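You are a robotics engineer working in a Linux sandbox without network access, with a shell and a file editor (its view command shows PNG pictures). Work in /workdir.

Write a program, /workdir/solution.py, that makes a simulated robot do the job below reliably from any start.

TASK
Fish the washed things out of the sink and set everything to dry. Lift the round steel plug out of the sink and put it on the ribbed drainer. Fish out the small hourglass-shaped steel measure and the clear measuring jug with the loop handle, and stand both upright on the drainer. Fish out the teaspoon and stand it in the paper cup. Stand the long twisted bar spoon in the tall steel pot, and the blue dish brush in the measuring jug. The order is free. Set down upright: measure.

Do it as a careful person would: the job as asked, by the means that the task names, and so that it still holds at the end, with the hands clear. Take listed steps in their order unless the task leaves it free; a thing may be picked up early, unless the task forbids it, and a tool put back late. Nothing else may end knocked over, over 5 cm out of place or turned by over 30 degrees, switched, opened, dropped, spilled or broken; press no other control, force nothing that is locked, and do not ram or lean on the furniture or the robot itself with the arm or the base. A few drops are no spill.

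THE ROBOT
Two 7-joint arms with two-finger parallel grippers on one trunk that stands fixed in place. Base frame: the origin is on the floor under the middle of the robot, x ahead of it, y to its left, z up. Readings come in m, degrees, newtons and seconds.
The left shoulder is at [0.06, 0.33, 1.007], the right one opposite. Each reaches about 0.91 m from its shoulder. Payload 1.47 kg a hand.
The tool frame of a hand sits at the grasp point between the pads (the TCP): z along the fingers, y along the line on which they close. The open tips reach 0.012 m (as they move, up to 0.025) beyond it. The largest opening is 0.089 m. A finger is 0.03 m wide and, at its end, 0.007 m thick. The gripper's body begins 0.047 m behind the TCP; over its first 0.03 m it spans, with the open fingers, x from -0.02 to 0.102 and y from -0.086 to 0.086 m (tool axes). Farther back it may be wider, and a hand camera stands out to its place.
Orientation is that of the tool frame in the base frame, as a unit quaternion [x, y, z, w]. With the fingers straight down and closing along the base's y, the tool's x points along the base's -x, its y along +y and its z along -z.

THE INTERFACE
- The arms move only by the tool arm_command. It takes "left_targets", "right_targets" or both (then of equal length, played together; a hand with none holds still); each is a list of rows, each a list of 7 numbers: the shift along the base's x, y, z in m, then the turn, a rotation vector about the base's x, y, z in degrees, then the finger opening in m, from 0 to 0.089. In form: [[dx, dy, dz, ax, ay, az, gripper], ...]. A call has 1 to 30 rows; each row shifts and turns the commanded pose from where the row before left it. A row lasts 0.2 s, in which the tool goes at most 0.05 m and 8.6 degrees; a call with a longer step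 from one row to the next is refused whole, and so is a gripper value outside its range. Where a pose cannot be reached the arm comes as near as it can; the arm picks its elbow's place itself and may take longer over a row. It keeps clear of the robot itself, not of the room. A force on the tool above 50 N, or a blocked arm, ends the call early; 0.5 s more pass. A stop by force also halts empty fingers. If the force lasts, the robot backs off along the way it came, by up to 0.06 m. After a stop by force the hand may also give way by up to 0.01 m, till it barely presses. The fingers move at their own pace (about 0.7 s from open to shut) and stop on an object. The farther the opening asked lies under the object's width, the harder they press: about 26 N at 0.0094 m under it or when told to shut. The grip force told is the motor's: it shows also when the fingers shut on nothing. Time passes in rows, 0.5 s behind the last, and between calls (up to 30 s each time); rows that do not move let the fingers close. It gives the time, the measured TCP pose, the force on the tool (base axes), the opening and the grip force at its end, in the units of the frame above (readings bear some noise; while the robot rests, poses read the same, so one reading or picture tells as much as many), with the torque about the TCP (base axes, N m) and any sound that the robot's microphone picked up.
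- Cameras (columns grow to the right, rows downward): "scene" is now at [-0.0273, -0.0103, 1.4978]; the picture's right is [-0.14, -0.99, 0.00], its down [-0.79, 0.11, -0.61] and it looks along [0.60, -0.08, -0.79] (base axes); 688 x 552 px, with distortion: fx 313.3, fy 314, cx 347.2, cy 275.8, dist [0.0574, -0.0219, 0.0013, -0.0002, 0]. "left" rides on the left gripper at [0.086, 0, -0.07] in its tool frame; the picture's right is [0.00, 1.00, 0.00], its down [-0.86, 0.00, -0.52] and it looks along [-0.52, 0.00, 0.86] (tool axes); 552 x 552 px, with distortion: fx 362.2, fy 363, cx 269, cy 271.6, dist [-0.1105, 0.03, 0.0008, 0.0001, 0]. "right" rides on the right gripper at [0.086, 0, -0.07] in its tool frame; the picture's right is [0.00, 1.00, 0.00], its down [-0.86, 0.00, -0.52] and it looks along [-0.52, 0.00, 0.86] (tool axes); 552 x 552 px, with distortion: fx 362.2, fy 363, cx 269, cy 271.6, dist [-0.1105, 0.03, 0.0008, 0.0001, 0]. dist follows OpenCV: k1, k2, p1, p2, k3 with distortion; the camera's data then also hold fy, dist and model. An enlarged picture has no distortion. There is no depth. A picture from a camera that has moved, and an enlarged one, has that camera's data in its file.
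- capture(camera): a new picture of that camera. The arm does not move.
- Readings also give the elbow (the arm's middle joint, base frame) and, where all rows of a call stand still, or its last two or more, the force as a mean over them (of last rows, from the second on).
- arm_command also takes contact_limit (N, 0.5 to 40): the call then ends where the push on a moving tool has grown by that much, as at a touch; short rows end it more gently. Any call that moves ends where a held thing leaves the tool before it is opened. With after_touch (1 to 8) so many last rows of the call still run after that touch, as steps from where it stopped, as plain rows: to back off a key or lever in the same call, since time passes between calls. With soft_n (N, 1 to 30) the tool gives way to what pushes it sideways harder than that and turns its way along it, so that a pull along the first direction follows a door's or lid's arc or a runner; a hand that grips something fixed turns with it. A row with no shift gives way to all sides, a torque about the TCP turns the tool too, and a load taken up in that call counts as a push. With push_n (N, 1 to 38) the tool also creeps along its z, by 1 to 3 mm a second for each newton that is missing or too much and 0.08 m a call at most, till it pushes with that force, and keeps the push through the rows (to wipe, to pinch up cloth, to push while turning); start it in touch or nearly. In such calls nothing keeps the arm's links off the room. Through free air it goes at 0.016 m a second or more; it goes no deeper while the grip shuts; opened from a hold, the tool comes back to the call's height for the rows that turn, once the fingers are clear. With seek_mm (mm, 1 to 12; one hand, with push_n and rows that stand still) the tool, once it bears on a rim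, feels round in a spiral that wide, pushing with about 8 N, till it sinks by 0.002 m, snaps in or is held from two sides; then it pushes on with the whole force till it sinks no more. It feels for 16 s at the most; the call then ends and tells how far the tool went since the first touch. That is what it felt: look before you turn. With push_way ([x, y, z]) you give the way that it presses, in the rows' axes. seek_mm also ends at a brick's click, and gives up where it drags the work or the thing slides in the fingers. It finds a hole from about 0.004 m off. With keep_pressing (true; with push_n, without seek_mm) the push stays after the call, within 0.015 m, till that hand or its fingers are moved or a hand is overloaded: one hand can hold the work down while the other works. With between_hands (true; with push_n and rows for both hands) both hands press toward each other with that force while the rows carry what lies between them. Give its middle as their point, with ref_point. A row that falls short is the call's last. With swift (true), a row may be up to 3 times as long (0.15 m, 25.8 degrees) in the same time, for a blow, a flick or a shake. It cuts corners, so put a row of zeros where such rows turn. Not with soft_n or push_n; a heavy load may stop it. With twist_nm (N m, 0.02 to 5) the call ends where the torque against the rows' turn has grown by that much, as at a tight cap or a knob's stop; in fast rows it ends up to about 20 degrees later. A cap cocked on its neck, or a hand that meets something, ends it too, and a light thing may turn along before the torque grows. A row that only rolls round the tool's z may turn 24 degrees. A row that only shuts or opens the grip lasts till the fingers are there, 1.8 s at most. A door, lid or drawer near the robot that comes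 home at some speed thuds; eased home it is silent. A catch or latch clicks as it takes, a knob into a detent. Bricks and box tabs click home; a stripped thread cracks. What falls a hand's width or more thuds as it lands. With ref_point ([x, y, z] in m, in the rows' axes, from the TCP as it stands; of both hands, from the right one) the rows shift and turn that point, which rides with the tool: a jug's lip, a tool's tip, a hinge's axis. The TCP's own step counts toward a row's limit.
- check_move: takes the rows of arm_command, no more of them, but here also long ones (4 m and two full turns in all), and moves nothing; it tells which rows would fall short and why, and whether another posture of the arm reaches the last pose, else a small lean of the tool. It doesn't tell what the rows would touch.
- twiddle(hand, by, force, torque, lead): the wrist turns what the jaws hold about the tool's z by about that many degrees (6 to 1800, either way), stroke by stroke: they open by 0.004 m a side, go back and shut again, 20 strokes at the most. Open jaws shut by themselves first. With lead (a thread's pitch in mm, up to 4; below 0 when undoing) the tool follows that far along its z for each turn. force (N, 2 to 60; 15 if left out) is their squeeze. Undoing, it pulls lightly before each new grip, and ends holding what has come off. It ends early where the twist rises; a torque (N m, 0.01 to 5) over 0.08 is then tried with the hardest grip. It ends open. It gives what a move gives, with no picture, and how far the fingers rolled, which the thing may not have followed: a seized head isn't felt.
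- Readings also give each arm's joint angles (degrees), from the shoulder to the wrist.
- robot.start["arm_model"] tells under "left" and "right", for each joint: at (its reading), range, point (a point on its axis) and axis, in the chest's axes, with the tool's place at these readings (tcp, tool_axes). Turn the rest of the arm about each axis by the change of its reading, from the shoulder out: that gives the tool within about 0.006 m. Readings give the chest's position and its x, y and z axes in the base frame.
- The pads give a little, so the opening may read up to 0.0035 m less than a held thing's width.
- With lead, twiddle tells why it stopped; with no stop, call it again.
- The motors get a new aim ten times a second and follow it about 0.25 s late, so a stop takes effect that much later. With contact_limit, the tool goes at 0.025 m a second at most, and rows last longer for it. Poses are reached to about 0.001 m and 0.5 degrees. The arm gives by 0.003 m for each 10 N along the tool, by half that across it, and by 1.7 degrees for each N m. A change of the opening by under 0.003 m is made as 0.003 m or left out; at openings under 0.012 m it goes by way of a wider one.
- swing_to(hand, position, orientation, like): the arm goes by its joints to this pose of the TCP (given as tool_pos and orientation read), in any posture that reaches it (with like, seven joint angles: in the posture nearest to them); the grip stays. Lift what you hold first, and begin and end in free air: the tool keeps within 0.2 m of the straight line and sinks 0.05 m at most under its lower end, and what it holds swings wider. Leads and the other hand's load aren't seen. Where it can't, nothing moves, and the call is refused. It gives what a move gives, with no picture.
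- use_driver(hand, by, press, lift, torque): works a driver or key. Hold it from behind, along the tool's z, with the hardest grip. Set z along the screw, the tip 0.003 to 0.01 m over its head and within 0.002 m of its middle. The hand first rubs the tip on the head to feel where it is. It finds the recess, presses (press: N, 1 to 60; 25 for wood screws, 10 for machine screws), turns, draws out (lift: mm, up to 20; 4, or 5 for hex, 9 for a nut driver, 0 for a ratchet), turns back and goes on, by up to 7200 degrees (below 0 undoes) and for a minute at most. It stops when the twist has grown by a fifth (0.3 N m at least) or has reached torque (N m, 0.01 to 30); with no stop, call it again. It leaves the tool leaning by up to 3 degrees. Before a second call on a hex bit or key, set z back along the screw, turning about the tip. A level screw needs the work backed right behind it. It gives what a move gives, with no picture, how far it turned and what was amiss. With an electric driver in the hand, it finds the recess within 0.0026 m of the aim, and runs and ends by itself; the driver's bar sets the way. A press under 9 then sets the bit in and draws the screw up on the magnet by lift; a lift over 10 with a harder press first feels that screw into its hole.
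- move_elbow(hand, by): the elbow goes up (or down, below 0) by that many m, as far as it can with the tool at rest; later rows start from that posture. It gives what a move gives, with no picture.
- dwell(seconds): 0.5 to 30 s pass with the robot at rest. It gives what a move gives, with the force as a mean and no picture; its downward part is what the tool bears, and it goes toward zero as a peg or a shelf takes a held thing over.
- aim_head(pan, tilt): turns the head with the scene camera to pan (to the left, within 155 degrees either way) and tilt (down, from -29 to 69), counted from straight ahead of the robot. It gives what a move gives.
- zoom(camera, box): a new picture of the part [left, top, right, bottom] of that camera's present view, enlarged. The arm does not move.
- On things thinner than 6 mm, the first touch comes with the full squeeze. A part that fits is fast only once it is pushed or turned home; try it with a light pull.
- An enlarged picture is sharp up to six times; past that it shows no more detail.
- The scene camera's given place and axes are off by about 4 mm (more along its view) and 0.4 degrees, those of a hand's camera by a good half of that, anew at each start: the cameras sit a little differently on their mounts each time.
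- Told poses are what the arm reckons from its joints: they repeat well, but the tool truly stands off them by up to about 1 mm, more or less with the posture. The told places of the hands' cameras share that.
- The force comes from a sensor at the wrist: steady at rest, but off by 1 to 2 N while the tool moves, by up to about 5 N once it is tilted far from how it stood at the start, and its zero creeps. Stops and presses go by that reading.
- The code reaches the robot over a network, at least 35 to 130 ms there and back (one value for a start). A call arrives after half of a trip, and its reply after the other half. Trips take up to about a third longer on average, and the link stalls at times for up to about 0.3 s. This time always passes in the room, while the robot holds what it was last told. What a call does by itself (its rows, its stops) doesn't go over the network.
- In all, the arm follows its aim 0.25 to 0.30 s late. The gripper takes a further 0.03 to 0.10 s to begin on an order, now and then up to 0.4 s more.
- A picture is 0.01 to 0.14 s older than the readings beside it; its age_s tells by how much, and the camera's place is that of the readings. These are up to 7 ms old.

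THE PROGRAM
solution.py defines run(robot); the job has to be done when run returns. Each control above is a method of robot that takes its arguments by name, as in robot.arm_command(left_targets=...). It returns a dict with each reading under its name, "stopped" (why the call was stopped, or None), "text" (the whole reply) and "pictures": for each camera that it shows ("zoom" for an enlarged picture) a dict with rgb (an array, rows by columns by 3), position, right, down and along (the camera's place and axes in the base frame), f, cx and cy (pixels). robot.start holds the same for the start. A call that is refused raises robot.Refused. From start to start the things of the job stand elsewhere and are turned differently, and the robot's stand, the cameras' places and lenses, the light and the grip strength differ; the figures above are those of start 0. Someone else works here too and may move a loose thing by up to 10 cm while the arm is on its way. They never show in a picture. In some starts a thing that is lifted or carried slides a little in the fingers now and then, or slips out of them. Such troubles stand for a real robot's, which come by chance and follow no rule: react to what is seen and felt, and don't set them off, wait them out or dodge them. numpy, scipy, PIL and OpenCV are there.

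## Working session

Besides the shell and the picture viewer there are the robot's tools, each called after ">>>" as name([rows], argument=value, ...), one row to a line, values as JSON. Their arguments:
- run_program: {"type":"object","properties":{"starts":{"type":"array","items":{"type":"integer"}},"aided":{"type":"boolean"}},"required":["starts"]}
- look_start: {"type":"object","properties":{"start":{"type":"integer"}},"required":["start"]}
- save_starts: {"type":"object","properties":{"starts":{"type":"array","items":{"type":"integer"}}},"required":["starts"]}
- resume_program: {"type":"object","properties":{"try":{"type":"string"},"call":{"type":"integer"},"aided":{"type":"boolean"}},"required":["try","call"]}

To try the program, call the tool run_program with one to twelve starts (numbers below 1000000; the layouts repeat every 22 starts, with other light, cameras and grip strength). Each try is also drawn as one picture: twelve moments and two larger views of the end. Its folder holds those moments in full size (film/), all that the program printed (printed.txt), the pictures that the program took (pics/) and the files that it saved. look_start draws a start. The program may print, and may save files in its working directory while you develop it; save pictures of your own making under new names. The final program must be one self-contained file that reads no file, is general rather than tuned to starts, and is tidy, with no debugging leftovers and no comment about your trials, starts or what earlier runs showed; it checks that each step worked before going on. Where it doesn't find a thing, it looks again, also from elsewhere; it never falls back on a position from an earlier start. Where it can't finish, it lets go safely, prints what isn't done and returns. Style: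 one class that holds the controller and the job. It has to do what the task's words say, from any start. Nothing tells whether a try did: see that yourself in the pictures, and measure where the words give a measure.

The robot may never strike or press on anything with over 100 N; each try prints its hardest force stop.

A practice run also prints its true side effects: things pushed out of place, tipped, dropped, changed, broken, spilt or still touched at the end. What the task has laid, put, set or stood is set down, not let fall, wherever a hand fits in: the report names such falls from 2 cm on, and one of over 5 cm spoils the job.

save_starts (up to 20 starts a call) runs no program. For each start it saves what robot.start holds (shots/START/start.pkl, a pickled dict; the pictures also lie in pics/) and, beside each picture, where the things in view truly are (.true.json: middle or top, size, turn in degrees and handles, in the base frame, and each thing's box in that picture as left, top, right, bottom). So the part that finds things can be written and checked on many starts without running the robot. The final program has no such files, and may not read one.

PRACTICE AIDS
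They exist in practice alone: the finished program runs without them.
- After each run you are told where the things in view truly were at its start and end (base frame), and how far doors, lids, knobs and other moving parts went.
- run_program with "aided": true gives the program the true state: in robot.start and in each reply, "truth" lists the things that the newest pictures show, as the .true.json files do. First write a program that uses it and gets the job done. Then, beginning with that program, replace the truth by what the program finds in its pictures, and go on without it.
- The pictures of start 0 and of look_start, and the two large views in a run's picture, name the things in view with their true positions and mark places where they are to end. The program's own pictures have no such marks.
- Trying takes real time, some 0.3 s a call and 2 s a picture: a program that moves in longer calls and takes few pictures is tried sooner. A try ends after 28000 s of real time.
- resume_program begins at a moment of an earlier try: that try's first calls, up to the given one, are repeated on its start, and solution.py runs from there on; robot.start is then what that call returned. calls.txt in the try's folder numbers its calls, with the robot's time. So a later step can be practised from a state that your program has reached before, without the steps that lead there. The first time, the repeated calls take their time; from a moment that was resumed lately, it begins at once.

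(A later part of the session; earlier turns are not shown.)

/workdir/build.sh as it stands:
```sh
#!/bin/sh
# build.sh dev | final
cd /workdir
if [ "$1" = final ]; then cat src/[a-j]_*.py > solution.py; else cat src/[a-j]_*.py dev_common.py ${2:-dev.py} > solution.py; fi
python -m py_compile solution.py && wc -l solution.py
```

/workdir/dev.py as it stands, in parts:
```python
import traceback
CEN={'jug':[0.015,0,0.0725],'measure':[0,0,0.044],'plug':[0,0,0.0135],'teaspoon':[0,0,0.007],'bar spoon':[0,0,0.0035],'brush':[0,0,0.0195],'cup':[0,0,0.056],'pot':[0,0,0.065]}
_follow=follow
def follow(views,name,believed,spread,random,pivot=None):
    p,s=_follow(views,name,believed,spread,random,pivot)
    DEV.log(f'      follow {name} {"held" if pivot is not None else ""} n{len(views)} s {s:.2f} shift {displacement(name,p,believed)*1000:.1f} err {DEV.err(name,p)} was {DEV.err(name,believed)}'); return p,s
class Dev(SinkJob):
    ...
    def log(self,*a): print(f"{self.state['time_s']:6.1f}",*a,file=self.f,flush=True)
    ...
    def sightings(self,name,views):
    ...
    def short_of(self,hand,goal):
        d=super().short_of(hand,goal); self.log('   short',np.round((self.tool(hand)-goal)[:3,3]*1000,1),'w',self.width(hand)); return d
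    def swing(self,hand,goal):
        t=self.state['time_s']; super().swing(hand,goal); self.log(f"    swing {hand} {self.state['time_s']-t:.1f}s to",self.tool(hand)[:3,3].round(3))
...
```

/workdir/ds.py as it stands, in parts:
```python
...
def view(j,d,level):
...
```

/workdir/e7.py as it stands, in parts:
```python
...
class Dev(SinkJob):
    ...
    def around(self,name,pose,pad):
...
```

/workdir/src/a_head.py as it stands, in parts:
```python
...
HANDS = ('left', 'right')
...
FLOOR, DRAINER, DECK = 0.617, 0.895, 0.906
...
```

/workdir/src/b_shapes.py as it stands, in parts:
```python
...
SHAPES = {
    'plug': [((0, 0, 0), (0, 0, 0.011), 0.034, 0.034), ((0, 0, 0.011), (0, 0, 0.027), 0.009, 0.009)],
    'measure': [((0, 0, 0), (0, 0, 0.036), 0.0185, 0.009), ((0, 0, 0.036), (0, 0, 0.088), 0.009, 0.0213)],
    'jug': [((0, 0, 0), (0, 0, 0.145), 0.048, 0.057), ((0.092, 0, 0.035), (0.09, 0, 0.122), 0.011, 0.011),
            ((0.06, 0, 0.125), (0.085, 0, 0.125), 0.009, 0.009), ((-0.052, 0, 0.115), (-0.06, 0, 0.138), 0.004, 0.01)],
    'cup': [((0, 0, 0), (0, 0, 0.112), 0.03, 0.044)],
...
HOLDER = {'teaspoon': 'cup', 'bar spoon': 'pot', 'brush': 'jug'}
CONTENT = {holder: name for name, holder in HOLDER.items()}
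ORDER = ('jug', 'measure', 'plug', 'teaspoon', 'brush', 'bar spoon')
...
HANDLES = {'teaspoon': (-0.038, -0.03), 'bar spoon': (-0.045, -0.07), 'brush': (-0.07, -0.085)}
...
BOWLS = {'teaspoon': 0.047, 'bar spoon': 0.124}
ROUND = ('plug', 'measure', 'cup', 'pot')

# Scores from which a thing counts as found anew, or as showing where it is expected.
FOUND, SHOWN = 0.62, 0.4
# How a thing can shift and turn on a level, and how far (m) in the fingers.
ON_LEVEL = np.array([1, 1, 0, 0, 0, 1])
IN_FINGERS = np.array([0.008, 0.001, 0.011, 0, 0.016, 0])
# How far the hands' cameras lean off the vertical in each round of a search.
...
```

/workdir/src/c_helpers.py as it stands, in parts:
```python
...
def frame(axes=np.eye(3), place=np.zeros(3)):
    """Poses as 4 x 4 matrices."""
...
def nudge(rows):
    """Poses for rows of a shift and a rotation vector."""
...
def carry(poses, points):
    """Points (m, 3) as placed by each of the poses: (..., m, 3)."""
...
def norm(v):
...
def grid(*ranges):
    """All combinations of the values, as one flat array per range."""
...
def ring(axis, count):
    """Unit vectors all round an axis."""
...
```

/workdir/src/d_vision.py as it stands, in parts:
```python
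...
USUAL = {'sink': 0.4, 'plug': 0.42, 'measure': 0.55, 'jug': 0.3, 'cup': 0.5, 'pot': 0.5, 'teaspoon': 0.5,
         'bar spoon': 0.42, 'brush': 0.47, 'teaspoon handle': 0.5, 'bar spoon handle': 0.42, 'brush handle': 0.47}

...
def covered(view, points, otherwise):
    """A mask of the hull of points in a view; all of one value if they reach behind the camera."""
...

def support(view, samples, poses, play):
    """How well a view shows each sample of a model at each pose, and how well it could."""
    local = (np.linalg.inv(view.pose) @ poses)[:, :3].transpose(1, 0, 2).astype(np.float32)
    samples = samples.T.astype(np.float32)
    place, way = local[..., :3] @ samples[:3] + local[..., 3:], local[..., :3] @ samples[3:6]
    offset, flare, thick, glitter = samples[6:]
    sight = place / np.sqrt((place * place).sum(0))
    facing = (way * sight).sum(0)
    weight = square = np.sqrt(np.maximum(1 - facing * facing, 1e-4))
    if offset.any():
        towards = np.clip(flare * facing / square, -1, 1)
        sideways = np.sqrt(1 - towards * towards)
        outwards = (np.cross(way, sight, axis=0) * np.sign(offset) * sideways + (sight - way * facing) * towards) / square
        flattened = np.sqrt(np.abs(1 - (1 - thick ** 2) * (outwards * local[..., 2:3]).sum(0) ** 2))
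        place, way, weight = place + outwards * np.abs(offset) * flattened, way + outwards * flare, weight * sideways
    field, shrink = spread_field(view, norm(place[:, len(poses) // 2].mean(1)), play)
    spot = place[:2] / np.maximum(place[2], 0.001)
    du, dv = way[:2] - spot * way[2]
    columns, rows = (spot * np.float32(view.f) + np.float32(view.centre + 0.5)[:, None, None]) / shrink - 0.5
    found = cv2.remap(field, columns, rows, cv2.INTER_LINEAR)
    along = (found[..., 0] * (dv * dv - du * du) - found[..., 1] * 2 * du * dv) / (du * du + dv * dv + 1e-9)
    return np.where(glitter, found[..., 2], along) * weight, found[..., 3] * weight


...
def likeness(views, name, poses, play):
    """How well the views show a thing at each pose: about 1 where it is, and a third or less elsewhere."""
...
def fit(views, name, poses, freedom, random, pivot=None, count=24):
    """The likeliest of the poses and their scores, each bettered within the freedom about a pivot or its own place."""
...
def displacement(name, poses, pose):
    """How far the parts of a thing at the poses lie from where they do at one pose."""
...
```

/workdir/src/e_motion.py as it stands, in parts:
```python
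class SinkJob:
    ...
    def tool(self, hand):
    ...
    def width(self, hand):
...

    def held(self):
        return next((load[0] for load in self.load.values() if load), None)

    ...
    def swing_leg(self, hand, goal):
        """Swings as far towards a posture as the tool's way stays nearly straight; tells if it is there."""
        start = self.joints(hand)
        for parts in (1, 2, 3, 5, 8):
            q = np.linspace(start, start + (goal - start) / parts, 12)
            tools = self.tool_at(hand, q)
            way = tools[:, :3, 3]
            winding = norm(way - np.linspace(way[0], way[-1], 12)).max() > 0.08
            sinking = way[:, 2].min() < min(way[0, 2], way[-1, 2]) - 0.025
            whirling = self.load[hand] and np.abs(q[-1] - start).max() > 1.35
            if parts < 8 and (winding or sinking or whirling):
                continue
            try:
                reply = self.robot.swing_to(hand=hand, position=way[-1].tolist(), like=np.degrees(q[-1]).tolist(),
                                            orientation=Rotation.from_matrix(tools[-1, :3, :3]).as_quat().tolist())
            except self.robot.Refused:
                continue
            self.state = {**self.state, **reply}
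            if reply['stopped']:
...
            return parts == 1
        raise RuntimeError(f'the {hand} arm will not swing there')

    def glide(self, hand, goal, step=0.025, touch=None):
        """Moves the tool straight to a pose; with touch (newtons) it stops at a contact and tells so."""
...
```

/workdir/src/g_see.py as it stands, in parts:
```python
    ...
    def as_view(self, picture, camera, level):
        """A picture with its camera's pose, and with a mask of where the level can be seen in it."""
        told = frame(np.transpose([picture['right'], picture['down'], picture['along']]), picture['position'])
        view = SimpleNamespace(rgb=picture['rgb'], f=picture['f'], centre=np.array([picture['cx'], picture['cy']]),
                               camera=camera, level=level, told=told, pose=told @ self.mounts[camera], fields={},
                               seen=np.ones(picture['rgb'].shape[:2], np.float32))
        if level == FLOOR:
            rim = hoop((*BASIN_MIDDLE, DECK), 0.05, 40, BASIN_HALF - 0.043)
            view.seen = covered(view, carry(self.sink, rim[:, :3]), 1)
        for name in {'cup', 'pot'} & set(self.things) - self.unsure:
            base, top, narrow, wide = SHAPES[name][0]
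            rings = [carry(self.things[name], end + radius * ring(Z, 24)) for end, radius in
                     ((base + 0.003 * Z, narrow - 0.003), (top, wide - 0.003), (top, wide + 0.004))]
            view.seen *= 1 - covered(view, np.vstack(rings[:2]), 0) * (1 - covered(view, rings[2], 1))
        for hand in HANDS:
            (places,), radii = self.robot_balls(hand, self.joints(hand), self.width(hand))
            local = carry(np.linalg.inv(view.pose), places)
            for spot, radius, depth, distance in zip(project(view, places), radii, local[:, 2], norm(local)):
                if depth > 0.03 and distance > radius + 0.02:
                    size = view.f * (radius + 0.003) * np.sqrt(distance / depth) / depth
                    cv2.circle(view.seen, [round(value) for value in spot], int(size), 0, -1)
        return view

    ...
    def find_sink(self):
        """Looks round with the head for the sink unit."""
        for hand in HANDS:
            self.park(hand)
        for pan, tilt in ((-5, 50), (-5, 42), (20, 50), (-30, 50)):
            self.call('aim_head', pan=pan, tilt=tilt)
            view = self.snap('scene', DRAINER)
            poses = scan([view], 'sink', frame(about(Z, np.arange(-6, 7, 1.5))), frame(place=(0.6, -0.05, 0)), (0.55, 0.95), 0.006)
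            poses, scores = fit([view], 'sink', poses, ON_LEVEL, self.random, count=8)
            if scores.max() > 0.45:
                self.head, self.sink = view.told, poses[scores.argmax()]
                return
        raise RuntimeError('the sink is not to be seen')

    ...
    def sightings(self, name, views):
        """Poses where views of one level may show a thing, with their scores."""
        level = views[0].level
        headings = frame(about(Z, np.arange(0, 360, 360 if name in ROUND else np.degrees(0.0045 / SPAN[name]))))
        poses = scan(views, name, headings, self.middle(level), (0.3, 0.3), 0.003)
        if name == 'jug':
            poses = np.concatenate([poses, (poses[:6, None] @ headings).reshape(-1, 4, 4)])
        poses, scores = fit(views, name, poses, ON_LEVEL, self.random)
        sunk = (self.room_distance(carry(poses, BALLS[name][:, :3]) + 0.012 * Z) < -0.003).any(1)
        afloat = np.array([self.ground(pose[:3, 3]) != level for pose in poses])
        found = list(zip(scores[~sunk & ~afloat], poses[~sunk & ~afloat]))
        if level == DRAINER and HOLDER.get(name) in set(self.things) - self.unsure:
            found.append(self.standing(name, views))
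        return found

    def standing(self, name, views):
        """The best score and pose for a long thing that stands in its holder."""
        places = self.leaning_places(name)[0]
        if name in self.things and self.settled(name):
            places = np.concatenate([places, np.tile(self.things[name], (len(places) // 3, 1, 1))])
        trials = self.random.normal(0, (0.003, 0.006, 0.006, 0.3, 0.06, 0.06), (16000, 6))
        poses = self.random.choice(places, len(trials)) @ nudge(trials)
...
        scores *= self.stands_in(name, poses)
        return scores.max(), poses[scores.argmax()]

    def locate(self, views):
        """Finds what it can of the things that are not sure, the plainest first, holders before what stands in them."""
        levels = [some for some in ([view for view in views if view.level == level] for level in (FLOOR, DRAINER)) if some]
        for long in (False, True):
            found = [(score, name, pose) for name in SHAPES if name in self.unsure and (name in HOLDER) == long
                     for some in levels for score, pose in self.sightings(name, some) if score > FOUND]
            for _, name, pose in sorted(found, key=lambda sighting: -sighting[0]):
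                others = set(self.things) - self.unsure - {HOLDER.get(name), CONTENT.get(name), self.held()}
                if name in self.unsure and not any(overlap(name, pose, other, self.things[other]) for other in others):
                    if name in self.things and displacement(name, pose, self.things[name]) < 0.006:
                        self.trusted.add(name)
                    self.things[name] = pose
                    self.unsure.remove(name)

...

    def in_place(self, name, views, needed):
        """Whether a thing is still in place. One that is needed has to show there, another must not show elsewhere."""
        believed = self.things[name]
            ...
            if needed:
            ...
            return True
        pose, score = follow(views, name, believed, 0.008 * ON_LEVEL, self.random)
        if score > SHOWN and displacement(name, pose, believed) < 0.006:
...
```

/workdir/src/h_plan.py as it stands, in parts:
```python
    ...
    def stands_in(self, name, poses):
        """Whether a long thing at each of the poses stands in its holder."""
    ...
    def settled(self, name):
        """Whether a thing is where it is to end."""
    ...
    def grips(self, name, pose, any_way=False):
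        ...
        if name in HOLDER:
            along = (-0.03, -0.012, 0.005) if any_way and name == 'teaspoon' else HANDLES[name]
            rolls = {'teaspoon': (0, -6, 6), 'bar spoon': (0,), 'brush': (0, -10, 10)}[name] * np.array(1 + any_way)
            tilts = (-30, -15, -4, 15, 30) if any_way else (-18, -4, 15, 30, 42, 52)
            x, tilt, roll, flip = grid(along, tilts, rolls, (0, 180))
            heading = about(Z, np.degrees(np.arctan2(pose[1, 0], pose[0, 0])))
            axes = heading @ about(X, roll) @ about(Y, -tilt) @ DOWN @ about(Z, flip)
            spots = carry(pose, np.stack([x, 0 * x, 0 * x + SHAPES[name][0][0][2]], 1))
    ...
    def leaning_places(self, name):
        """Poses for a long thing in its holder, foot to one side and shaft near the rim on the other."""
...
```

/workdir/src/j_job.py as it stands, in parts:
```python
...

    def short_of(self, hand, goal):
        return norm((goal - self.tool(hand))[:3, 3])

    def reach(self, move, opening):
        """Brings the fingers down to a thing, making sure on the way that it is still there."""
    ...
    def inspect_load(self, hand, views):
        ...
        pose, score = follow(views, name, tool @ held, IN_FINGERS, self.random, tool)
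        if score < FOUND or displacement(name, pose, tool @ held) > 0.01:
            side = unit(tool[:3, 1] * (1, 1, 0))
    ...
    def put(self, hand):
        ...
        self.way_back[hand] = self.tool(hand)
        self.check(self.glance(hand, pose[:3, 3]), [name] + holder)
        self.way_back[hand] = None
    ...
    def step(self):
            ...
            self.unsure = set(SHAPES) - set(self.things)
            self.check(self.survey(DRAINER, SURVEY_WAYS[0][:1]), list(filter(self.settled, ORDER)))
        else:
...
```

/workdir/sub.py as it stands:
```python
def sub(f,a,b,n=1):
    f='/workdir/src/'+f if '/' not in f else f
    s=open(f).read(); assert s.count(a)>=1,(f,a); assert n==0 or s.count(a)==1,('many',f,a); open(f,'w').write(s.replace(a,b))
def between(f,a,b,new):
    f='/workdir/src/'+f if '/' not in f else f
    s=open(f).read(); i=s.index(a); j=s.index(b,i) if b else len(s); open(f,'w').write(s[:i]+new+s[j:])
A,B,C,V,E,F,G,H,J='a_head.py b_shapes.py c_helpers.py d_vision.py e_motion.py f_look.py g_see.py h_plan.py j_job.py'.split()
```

View /workdir/v/a.png

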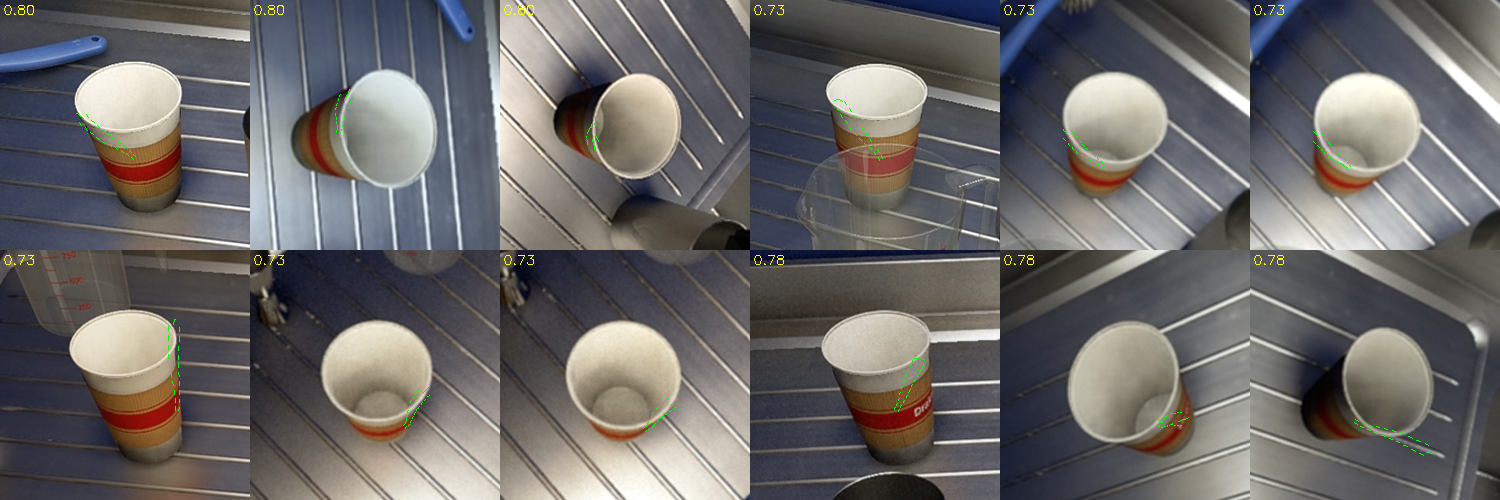

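```bash
cd /workdir; python - <<'EOF'
from sub import *
sub(V,'''def support(view''','''def past_wall(view, name, pose, margin):
    """A mask of what a view shows beside a holder or through its opening, with a margin round its wall."""
    base, top, narrow, wide = SHAPES[name][0]
    rings = [carry(pose, end + radius * ring(Z, 24)) for end, radius in
             ((base - margin * Z, narrow + margin), (top, wide + margin), (top, wide - margin))]
    return 1 - covered(view, np.vstack(rings[:2]), 0) * (1 - covered(view, rings[2], 1))


def support(view''')
between(G,"        for name in {'cup', 'pot'}","        for hand in HANDS:\n            (places,)",'''        for name in set(OPAQUE) & set(self.things) - self.unsure:
            view.seen *= past_wall(view, name, self.things[name], -0.0035)
''')
sub(B,"ROUND = ('plug', 'measure', 'cup', 'pot')\n","ROUND, OPAQUE = ('plug', 'measure', 'cup', 'pot'), ('cup', 'pot')\n")
between(G,"    def standing","    def locate",'''    def standing(self, name, views):
        """The best score and pose for a long thing that stands in its holder."""
        holder, places = HOLDER[name], self.leaning_places(name)[0]
        if holder in OPAQUE:
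            views = [SimpleNamespace(**{**vars(view), 'seen': view.seen * past_wall(view, holder, self.things[holder], 0.005),
                                        'fields': {}}) for view in views]
        if self.settled(name):
            places = np.concatenate([places, np.tile(self.things[name], (len(places) // 3, 1, 1))])
        trials = self.random.normal(0, (0.003, 0.006, 0.006, 0.3, 0.06, 0.06), (16000, 6))
        poses = self.random.choice(places, len(trials)) @ nudge(trials)
        poses, scores = fit(views, name + ' handle', poses[self.stands_in(name, poses)], np.ones(6), self.random, count=12)
        scores *= self.stands_in(name, poses)
        return scores.max(), poses[scores.argmax()]

''')
EOF
(python stand.py 0 >/tmp/p1.txt 2>&1 &); python stand.py 1 > /tmp/p2.txt 2>&1; sleep 5; cat /tmp/p1.txt /tmp/p2.txt | sort -k4
```

```text
015_start20 57     | IN  0.64  17mm 0.77   4mm | out 0.32       0.28       | out 0.34       0.35      
/011_start7 end    | IN  0.71   9mm 0.89   7mm | IN  0.64  13mm 0.66   2mm | IN  0.72  41mm 0.88   6mm
015_start20 123    | IN  0.71  11mm 0.71   3mm | IN  0.80  45mm 0.77   5mm | IN  0.90   7mm 0.73   4mm
015_start20 84     | IN  0.73  11mm 0.72   3mm | out 0.37       0.29       | IN  0.88   9mm 0.80   2mm
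015_start20 106    | IN  0.73  11mm 0.78   4mm | out 0.36       0.30       | IN  0.92   8mm 0.71   3mm
015_start21 32     | IN  0.74  17mm 0.80   3mm | out 0.24       0.25       | out 0.48       0.34      
015_start21 68     | IN  0.75   9mm 0.83   3mm | IN  0.56   9mm 0.55   9mm | IN  0.46   2mm 1.26   1mm
/010_start2 end    | IN  0.77  16mm 0.91   1mm | IN  0.52  17mm 0.46   2mm | IN  1.00   7mm 1.01   4mm
011_start11 end    | out 0.27       0.27       | out 0.29       0.28                                    
/014_start6 survey | out 0.28       0.38       | out 0.29       0.34                                    
014_start10 survey | out 0.29       0.52       | out 0.22       0.26                                    
011_start18 end    | out 0.32       0.35       | IN  0.77  54mm 0.56   3mm | out 0.49       0.41      
011_start18 survey | out 0.32       0.38       | out 0.26       0.23                                    
/014_start4 survey | out 0.33       0.36       | out 0.28       0.25                                    
014_start14 survey | out 0.33       0.38       | out 0.29       0.24                                    
/014_start0 survey | out 0.35       0.34       | out 0.40       0.32                                    
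/011_start8 survey | out 0.35       0.39       | out 0.22       0.25                                    
/011_start8 end    | out 0.35       0.48       | out 0.23       0.23       | IN  0.36 646mm 0.28 615mm
014_start12 survey | out 0.36       0.33       | out 0.23       0.27                                    
/010_start2 survey | out 0.36       0.41       | out 0.29       0.28                                    
011_start13 end    | out 0.39       0.33       | out 0.37       0.27       | IN  0.32 735mm 0.34 742mm
015_start20 17     | out 0.41       0.33       | out 0.32       0.30       | out 0.36       0.34      
014_start16 survey | out 0.44       0.41       | out 0.36       0.26                                    
/011_start3 end    | out 0.46       0.67       | out 0.22       0.24       | IN  0.54 433mm 0.42 437mm
```

```bash
cd /workdir; python - <<'EOF'
from sub import *
sub(V,"'bar spoon handle': 0.42","'bar spoon handle': 0.32")
sub(V,'''def follow(''','''def level_freedom(name, pose):
    """How a thing can be told to shift and turn on a level: a round one that stands has no heading."""
    return np.array([1, 1, 0, 0, 0, name not in ROUND or abs(pose[2, 2]) < 0.95])


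def follow(''')
sub(B,'''# How a thing can shift and turn on a level, and how far (m) in the fingers.
ON_LEVEL = np.array([1, 1, 0, 0, 0, 1])
''','''# How far (m) a thing may shift and turn in the fingers.
''')
sub(G,"fit([view], 'sink', poses, ON_LEVEL,","fit([view], 'sink', poses, level_freedom('sink', frame()),")
sub(G,"fit(views, name, poses, ON_LEVEL, self.random)","fit(views, name, poses, level_freedom(name, frame()), self.random)")
sub(G,"0.008 * ON_LEVEL","0.008 * level_freedom(name, believed)")
sub(G,"if level == DRAINER and HOLDER.get(name) in","if level == DRAINER and self.tries[name] and HOLDER.get(name) in")
between(G,"    def in_place",None,'''    def in_place(self, name, views, needed, leeway):
        """Whether a thing is still in place. One that is needed has to show there, another must not show elsewhere."""
        believed = self.things[name]
        if name in HOLDER and self.settled(name):
            if needed:
                score, self.things[name] = self.standing(name, views)
            return not needed or score > FOUND
        if not needed and likeness(views, name, believed, 0.003) > 0.5:
            return True
        pose, score = follow(views, name, believed, 0.008 * level_freedom(name, believed), self.random)
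        near = displacement(name, pose, believed) < leeway
        if near and score > SHOWN:
            self.things[name] = pose if needed else believed
            return True
        if needed and name not in self.trusted:
            return False
        return not any(other > max(0.75, 1.4 * score * near) and 0.008 < norm((place - believed)[:3, 3]) < 0.13
                       for other, place in self.sightings(name, views))

    def check(self, views, needed, around=None, leeway=0.006):
        """Makes sure that the needed things, and those around a place, are still in place."""
        for name, pose in self.things.items():
            nearby = around is not None and norm(pose[:3, 3] - (*around[:2], views[0].level)) < 0.25
            if name != self.held() and (name in needed or nearby) and not self.in_place(name, views, name in needed, leeway):
                self.unsure.update([name], filter(self.settled, [CONTENT.get(name)]))
        if self.unsure:
            raise RuntimeError('not where expected: ' + ', '.join(sorted(self.unsure)))
''')
sub(J,"[name] + holder)","holder + [name], leeway=0.015)")
sub(J,"list(filter(self.settled, ORDER)))","list(filter(self.settled, ORDER)), leeway=0.015)")
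sub(J,"if score < FOUND or displacement(name, pose, tool @ held) > 0.01:","if score < SHOWN or displacement(name, pose, tool @ held) > 0.012:")
between(H,"            along = (-0.03","            heading = about",'''            along = (-0.03, -0.012, 0.005) if any_way and name == 'teaspoon' else HANDLES[name]
            tilts = (-30, -15, -4, 15, 30) if any_way else (-18, -4, 15, 30, 42, 52)
            x, tilt, roll, flip = grid(along, tilts, (0, -10, 10, -20, 20), (0, 180))
            most = {'teaspoon': 10 * (x > -0.02), 'bar spoon': 0, 'brush': 10 + 10 * any_way}[name]
            x, tilt, roll, flip = (values[np.abs(roll) <= most] for values in (x, tilt, roll, flip))
''')
sub(E,'''                raise RuntimeError(f"the {hand} arm stopped: {reply['stopped']}")
        return False
''','''                raise RuntimeError(f"the {hand} arm stopped: {reply['stopped']}")
        if self.short_of(hand, goal) > 0.008:
            raise RuntimeError(f'the {hand} arm fell short')
        return False
''')
sub(J,'''    def short_of(self, hand, goal):
        return norm((goal - self.tool(hand))[:3, 3])

''','')
sub(E,'''    def held(self):''','''    def short_of(self, hand, goal):
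        return norm((goal - self.tool(hand))[:3, 3])

    def held(self):''')
D='/workdir/dev.py'
sub(D,"d=super().short_of(hand,goal); self.log(","d=super().short_of(hand,goal)\n        if sys._getframe(1).f_code.co_name!='glide' or d>0.003: self.log(")
sub(D,"'w',self.width(hand)); return d","'w',self.width(hand))\n        return d")
sub(D,"import traceback","import traceback,sys")
EOF
python off_plan.py 20 4; ./build.sh dev
```

```text
20 jug:r 2.5/1.9 t20>20 2s | meas:l 3.5/0.1 t30>30 1s | plug:r 2.7/2.7 t0>0 3s | brus:l 0.7/0.2 t4>116 2s | bar :l 0.1/0.0 t15>52 2s | teas:r 5.2/2.8 t4>70 1s
4 jug:r 3.2/3.0 t4>4 1s | plug:l 3.9/0.5 t30>30 2s | teas:r 4.5/2.8 t4>70 2s | brus:l 0.6/0.1 t4>70 2s | meas:r 4.7/1.0 t42>42 1s | bar :l 1.3/0.1 t4>71 0s
1549 solution.py
```

>>> run_program(starts=[23,25,27,29,39,40], aided=true)

```text
start 23: the program ran to its end; ended at 722 s after 182 calls; force stops 0; side effects: none; picture: runs/017_start23/film.png
truly, at the start (base frame, m): plug middle [0.586, -0.253, 0.63], turned 90.0 degrees; steel sink drainer top [0.581, 0.27, 0.895], turned -90.0 degrees; spirit measure middle [0.642, -0.171, 0.661], turned -58.0 degrees; bar spoon middle [0.381, 0.225, 0.899], turned 114.0 degrees; teaspoon middle [0.74, -0.211, 0.624], turned -100.0 degrees; paper cup top [0.541, 0.274, 0.9], turned 22.0 degrees; measuring jug middle [0.433, -0.301, 0.689], turned -146.0 degrees; dish brush middle [0.673, 0.22, 0.915], turned 95.0 degrees; jug top [0.445, -0.293, 0.621], turned -146.0 degrees; steel pot middle [0.574, 0.124, 0.96], turned 180.0 degrees; paper cup middle [0.541, 0.274, 0.951], turned 22.0 degrees
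truly, at the end (base frame, m): plug middle [0.731, 0.245, 0.908], turned 110.0 degrees; steel sink drainer top [0.581, 0.27, 0.895], turned -90.0 degrees; spirit measure middle [0.754, 0.421, 0.939], turned -9.0 degrees; bar spoon middle [0.381, 0.225, 0.899], turned 114.0 degrees; teaspoon middle [0.74, -0.211, 0.624], turned -100.0 degrees; paper cup top [0.541, 0.274, 0.9], turned 22.0 degrees; measuring jug middle [0.465, 0.4, 0.967], turned 150.0 degrees; dish brush middle [0.447, 0.374, 1.01], turned 30.0 degrees; jug top [0.478, 0.393, 0.899], turned 150.0 degrees
truly, parts that move: steel sink cold tap head turns from 0 (shut) to 85 (open) degrees: 0 at the start, 0 to 0 on the way, 0 at the end; spray bottle trigger turns from 0 (shut) to 20 (open) degrees: -0 at the start, -0 to -0 on the way, -0 at the end; steel sink hot tap head turns from 0 (shut) to 85 (open) degrees: 0 at the start, 0 to 0 on the way, 0 at the end
ck put plug : no place for the plug with this grip
355s !! setback put plug : no place for the plug with this grip
367s !! setback put plug : no place for the plug with this grip
378s !! setback put plug : no place for the plug with this grip
388s !! setback put plug : no place for the plug with this grip
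399s !! setback put plug : no place for the plug with this grip
409s !! setback put plug : no place for the plug with this grip
420s !! setback put plug : no place for the plug with this grip
431s !! setback put plug : no place for the plug with this grip
440s !! setback put plug : no place for the plug with this grip
449s !! setback put plug : no place for the plug with this grip
460s !! setback put plug : no place for the plug with this grip
469s !! setback put plug : no place for the plug with this grip
477s !! setback put plug : no place for the plug with this grip
487s !! setback put plug : no place for the plug with this grip
495s !! setback put plug : no place for the plug with this grip
504s !! setback put plug : no place for the plug with this grip
513s !! setback put plug : no place for the plug with this grip
522s !! setback put plug : no place for the plug with this grip
531s !! setback put plug : no place for the plug with this grip
539s !! setback put plug : no place for the plug with this grip
548s !! setback put plug : no place for the plug with this grip
559s !! setback put plug : no place for the plug with this grip
569s !! setback put plug : no place for the plug with this grip
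581s !! setback put plug : no place for the plug with this grip
590s !! setback put plug : no place for the plug with this grip
598s !! setback put plug : no place for the plug with this grip
607s !! setback put plug : no place for the plug with this grip
617s !! setback put plug : no place for the plug with this grip
626s !! setback put plug : no place for the plug with this grip
636s !! setback put plug : no place for the plug with this grip
644s !! setback put plug : no place for the plug with this grip
653s !! setback put plug : no place for the plug with this grip
663s !! setback put plug : no place for the plug with this grip
672s !! setback put plug : no place for the plug with this grip
681s !! setback put plug : no place for the plug with this grip
690s !! setback put plug : no place for the plug with this grip
700s !! setback put plug : no place for the plug with this grip
not done: plug, teaspoon, bar spoon
722s S jug:el mea:el bru:er plu:el real 1747

start 25: the program ran to its end; ended at 723 s after 475 calls; force stops 0; side effects: sink drain1 plug tipped; jigger tipped; jug tipped; sink drain1 plug was dropped, not set down; jigger was dropped, not set down; dish brush was dropped, not set down; picture: runs/017_start25/film.png
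truly, at the start (base frame, m): plug middle [0.666, -0.131, 0.63], turned 94.0 degrees; steel sink drainer top [0.681, 0.37, 0.895], turned -90.0 degrees; spirit measure middle [0.754, -0.044, 0.661], turned 43.0 degrees; bar spoon middle [0.439, 0.349, 0.899], turned -92.0 degrees; spoon pot top [0.755, 0.186, 0.899], turned -78.0 degrees; teaspoon middle [0.673, 0.047, 0.624], turned 16.0 degrees; paper cup top [0.754, 0.348, 0.9], turned -175.0 degrees; measuring jug middle [0.83, -0.312, 0.69], turned -95.0 degrees; dish brush middle [0.78, 0.495, 0.915], turned 5.0 degrees; jug top [0.831, -0.298, 0.621], turned -95.0 degrees; steel pot middle [0.755, 0.186, 0.96], turned -78.0 degrees; paper cup middle [0.754, 0.348, 0.951], turned -175.0 degrees
truly, at the end (base frame, m): plug middle [0.835, -0.248, 0.634], turned -84.0 degrees; steel sink drainer top [0.681, 0.37, 0.895], turned -90.0 degrees; spirit measure middle [0.758, -0.082, 0.637], turned 139.0 degrees; bar spoon middle [0.776, 0.215, 1.026], turned -119.0 degrees; spoon pot top [0.755, 0.186, 0.899], turned -78.0 degrees; teaspoon middle [0.75, 0.357, 0.962], turned -91.0 degrees; paper cup top [0.752, 0.348, 0.9], turned -176.0 degrees; measuring jug middle [0.544, 0.167, 0.946], turned 19.0 degrees; dish brush middle [0.511, -0.27, 0.63], turned -87.0 degrees; jug top [0.506, 0.225, 0.945], turned 19.0 degrees
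truly, parts that move: steel sink hot tap head turns from 0 (shut) to 85 (open) degrees: 0 at the start, 0 to 0 on the way, 0 at the end
57s !! slid jug 12 [-1  1  2] tilt 5/5
100s !! setback put measure : the left arm stopped: stopped (left hand): the held thing left the tool; the commanded pose is now the measured one
not to be found: measure
179s !! setback put plug : the left arm stopped: stopped (left hand): the held thing left the tool; the commanded pose is now the measured one
185s !! MOVED measure in search [0.837, -0.156, 0.637] -41.0 88 -> [0.758, -0.082, 0.637] 139.0 88
not to be found: plug
273s !! slid brush 10 [4 1 0] tilt 68/70
275s !! setback put brush : not where expected: jug
342s !! slid bar spoon 21 [0 1 4] tilt 80/82
440s !! setback reach teaspoon : the left arm stopped: stopped in row 6 (left hand): the held thing left the tool; the commanded pose is now the measured one
477s !! setback reach teaspoon : not where expected: teaspoon
530s !! setback put teaspoon : the left arm stopped: stopped in row 9 (left hand): the held thing left the tool; the commanded pose is now the measured one
not to be found: brush, jug
633s !! setback search : not where expected: brush, jug, measure, plug
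662s !! MOVED jug in search [0.544, 0.236, 0.967] -37.0 0 -> [0.544, 0.166, 0.946] 19.0 84
662s !! MOVED brush in search [0.547, 0.216, 1.016] 122.0 62 -> [0.477, -0.255, 0.651] -96.0 82
671s !! MOVED brush in search [0.477, -0.255, 0.651] -96.0 82 -> [0.511, -0.27, 0.63] -87.0 138
not to be found: brush, jug, measure, plug
not done: jug, measure, plug, brush
723s S jug:er mea:el S plu:el S bru:el S bar:el tea:sr tea:el S tea:el S tea:el S S real 1857

start 27: the program ran to its end; ended at 393 s after 238 calls; force stops 0; side effects: none; picture: runs/017_start27/film.png
truly, at the start (base frame, m): plug middle [0.617, -0.257, 0.63], turned 19.0 degrees; spirit measure middle [0.717, -0.139, 0.661], turned -149.0 degrees; bar spoon middle [0.41, 0.2, 0.899], turned 90.0 degrees; teaspoon middle [0.619, -0.094, 0.624], turned -109.0 degrees; paper cup top [0.538, 0.264, 0.9], turned -119.0 degrees; measuring jug middle [0.764, -0.28, 0.689], turned 95.0 degrees; dish brush middle [0.77, 0.372, 0.915], turned -29.0 degrees; jug top [0.765, -0.295, 0.621], turned 95.0 degrees; paper cup middle [0.538, 0.264, 0.951], turned -119.0 degrees
truly, at the end (base frame, m): plug middle [0.456, 0.12, 0.908], turned -134.0 degrees; steel sink drainer top [0.631, 0.27, 0.895], turned -90.0 degrees; spirit measure middle [0.555, 0.119, 0.939], turned -119.0 degrees; bar spoon middle [0.753, 0.087, 1.025], turned 148.0 degrees; teaspoon middle [0.549, 0.264, 0.962], turned 177.0 degrees; paper cup top [0.538, 0.264, 0.9], turned -119.0 degrees; measuring jug middle [0.474, 0.383, 0.967], turned -121.0 degrees; dish brush middle [0.465, 0.422, 1.016], turned -59.0 degrees; jug top [0.482, 0.395, 0.899], turned -121.0 degrees
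truly, parts that move: steel sink hot tap head turns from 0 (shut) to 85 (open) degrees: 0 at the start, 0 to 0 on the way, 0 at the end
319s !! setback put teaspoon : the right arm stopped: stopped (right hand): the held thing left the tool; the commanded pose is now the measured one
everything is set to dry
393s S mea:er bar:el plu:er jug:sr jug:el bru:el tea:sr S tea:er real 914

start 29: the program ran to its end; ended at 329 s after 209 calls; force stops 0; side effects: none; picture: runs/017_start29/film.png
truly, at the start (base frame, m): plug middle [0.528, -0.191, 0.63], turned -124.0 degrees; steel sink drainer top [0.531, 0.32, 0.895], turned -90.0 degrees; spirit measure middle [0.381, 0.023, 0.661], turned 73.0 degrees; bar spoon middle [0.31, 0.25, 0.899], turned 90.0 degrees; teaspoon middle [0.331, -0.222, 0.624], turned -128.0 degrees; paper cup top [0.572, 0.196, 0.9], turned -27.0 degrees; measuring jug middle [0.627, -0.349, 0.689], turned -159.0 degrees; dish brush middle [0.599, 0.452, 0.915], turned 100.0 degrees; jug top [0.641, -0.344, 0.621], turned -159.0 degrees; steel pot middle [0.41, 0.197, 0.96], turned 149.0 degrees; paper cup middle [0.572, 0.196, 0.951], turned -27.0 degrees
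truly, at the end (base frame, m): plug middle [0.458, 0.446, 0.908], turned -3.0 degrees; steel sink drainer top [0.531, 0.32, 0.895], turned -90.0 degrees; spirit measure middle [0.581, 0.37, 0.939], turned 103.0 degrees; bar spoon middle [0.379, 0.216, 1.026], turned -33.0 degrees; teaspoon middle [0.581, 0.208, 0.964], turned -117.0 degrees; paper cup top [0.572, 0.196, 0.9], turned -27.0 degrees; measuring jug middle [0.398, 0.359, 0.967], turned 120.0 degrees; dish brush middle [0.392, 0.377, 1.016], turned -59.0 degrees; jug top [0.405, 0.346, 0.899], turned 120.0 degrees
truly, parts that move: steel sink cold tap head turns from 0 (shut) to 85 (open) degrees: 0 at the start, 0 to 0 on the way, 0 at the end; steel sink hot tap head turns from 0 (shut) to 85 (open) degrees: 0 at the start, 0 to 0 on the way, 0 at the end
100s !! slid teaspoon 10 [-3 -1  3] tilt 67/69
everything is set to dry
329s S plu:el tea:er bar:er jug:sr jug:el bru:el mea:el real 767

start 39: the program ran to its end; ended at 542 s after 307 calls; force stops 0; side effects: none; picture: runs/017_start39/film.png
truly, at the start (base frame, m): plug middle [0.529, -0.295, 0.63], turned -106.0 degrees; steel sink drainer top [0.531, 0.22, 0.895], turned -90.0 degrees; spirit measure middle [0.684, -0.163, 0.661], turned -58.0 degrees; bar spoon middle [0.302, 0.118, 0.899], turned 80.0 degrees; teaspoon middle [0.311, -0.368, 0.624], turned 78.0 degrees; measuring jug middle [0.677, -0.33, 0.689], turned -91.0 degrees; dish brush middle [0.63, 0.279, 0.915], turned -151.0 degrees; jug top [0.677, -0.315, 0.621], turned -91.0 degrees; paper cup middle [0.428, 0.026, 0.951], turned 80.0 degrees; steel pot middle [0.582, 0.017, 0.96], turned 28.0 degrees
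truly, at the end (base frame, m): plug middle [0.431, 0.171, 0.908], turned -46.0 degrees; steel sink drainer top [0.531, 0.22, 0.895], turned -90.0 degrees; spirit measure middle [0.684, 0.12, 0.939], turned -58.0 degrees; bar spoon middle [0.615, 0.002, 1.025], turned 152.0 degrees; teaspoon middle [0.434, 0.017, 0.963], turned 133.0 degrees; measuring jug middle [0.427, 0.348, 0.967], turned -11.0 degrees; dish brush middle [0.413, 0.383, 1.016], turned -91.0 degrees; jug top [0.412, 0.351, 0.899], turned -11.0 degrees
truly, parts that move: steel sink cold tap head turns from 0 (shut) to 85 (open) degrees: 0 at the start, 0 to 0 on the way, 0 at the end; steel sink hot tap head turns from 0 (shut) to 85 (open) degrees: 0 at the start, 0 to 0 on the way, 0 at the end
101s !! setback put jug : not where expected: jug
319s !! setback reach teaspoon : not where expected: teaspoon
420s !! slid teaspoon 22 [ 7  2 13] tilt 75/99
420s !! setback put teaspoon : no place for the teaspoon with this grip
441s !! slid teaspoon 35 [-2  0 -1] tilt 22/90
457s !! setback put teaspoon : not where expected: teaspoon
521s !! setback put teaspoon : not where expected: cup, teaspoon
everything is set to dry
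542s S jug:er S mea:er plu:er bru:el bar:el tea:dr S tea:dr S tea:er S tea:er S real 1279

start 40: the program ran to its end; ended at 480 s after 294 calls; force stops 0; side effects: none; picture: runs/017_start40/film.png
truly, at the start (base frame, m): plug middle [0.554, -0.285, 0.63], turned -71.0 degrees; steel sink drainer top [0.531, 0.22, 0.895], turned -90.0 degrees; spirit measure middle [0.439, -0.312, 0.661], turned 51.0 degrees; bar spoon middle [0.379, 0.143, 0.899], turned 136.0 degrees; teaspoon middle [0.388, -0.086, 0.624], turned -5.0 degrees; paper cup top [0.402, 0.366, 0.9], turned 152.0 degrees; measuring jug middle [0.486, -0.48, 0.689], turned -18.0 degrees; dish brush middle [0.569, 0.248, 0.915], turned 72.0 degrees; jug top [0.472, -0.476, 0.621], turned -18.0 degrees; paper cup middle [0.402, 0.366, 0.951], turned 152.0 degrees; steel pot middle [0.603, 0.038, 0.96], turned -155.0 degrees; steel sink hot tap head middle [0.796, -0.213, 1.073], turned to 0.0 degrees (shut 0.0, open 85.0)
truly, at the end (base frame, m): plug middle [0.358, 0.07, 0.908], turned -12.0 degrees; steel sink drainer top [0.531, 0.22, 0.895], turned -90.0 degrees; spirit measure middle [0.706, 0.181, 0.939], turned 143.0 degrees; bar spoon middle [0.634, 0.02, 1.025], turned 151.0 degrees; teaspoon middle [0.39, 0.365, 0.962], turned 1.0 degrees; paper cup top [0.402, 0.366, 0.9], turned 152.0 degrees; measuring jug middle [0.373, 0.21, 0.967], turned 119.0 degrees; dish brush middle [0.397, 0.224, 1.016], turned -119.0 degrees; jug top [0.38, 0.197, 0.899], turned 119.0 degrees; paper cup middle [0.402, 0.366, 0.951], turned 152.0 degrees
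truly, parts that move: steel sink hot tap head turns from 0 (shut) to 85 (open) degrees: 0 at the start, 0 to 0 on the way, 0 at the end; steel sink cold tap head turns from 0 (shut) to 85 (open) degrees: 0 at the start, 0 to 0 on the way, 0 at the end
76s !! setback put measure : not where expected: measure
283s !! setback reach teaspoon : not where expected: teaspoon
357s !! setback reach teaspoon : the right arm stopped: stopped in row 6 (right hand): the held thing left the tool; the commanded pose is now the measured one
459s !! setback put teaspoon : not where expected: teaspoon
everything is set to dry
480s S mea:el S plu:er bar:er jug:er bru:el tea:dr S tea:dr S tea:er S tea:sl tea:el S real 1006
```

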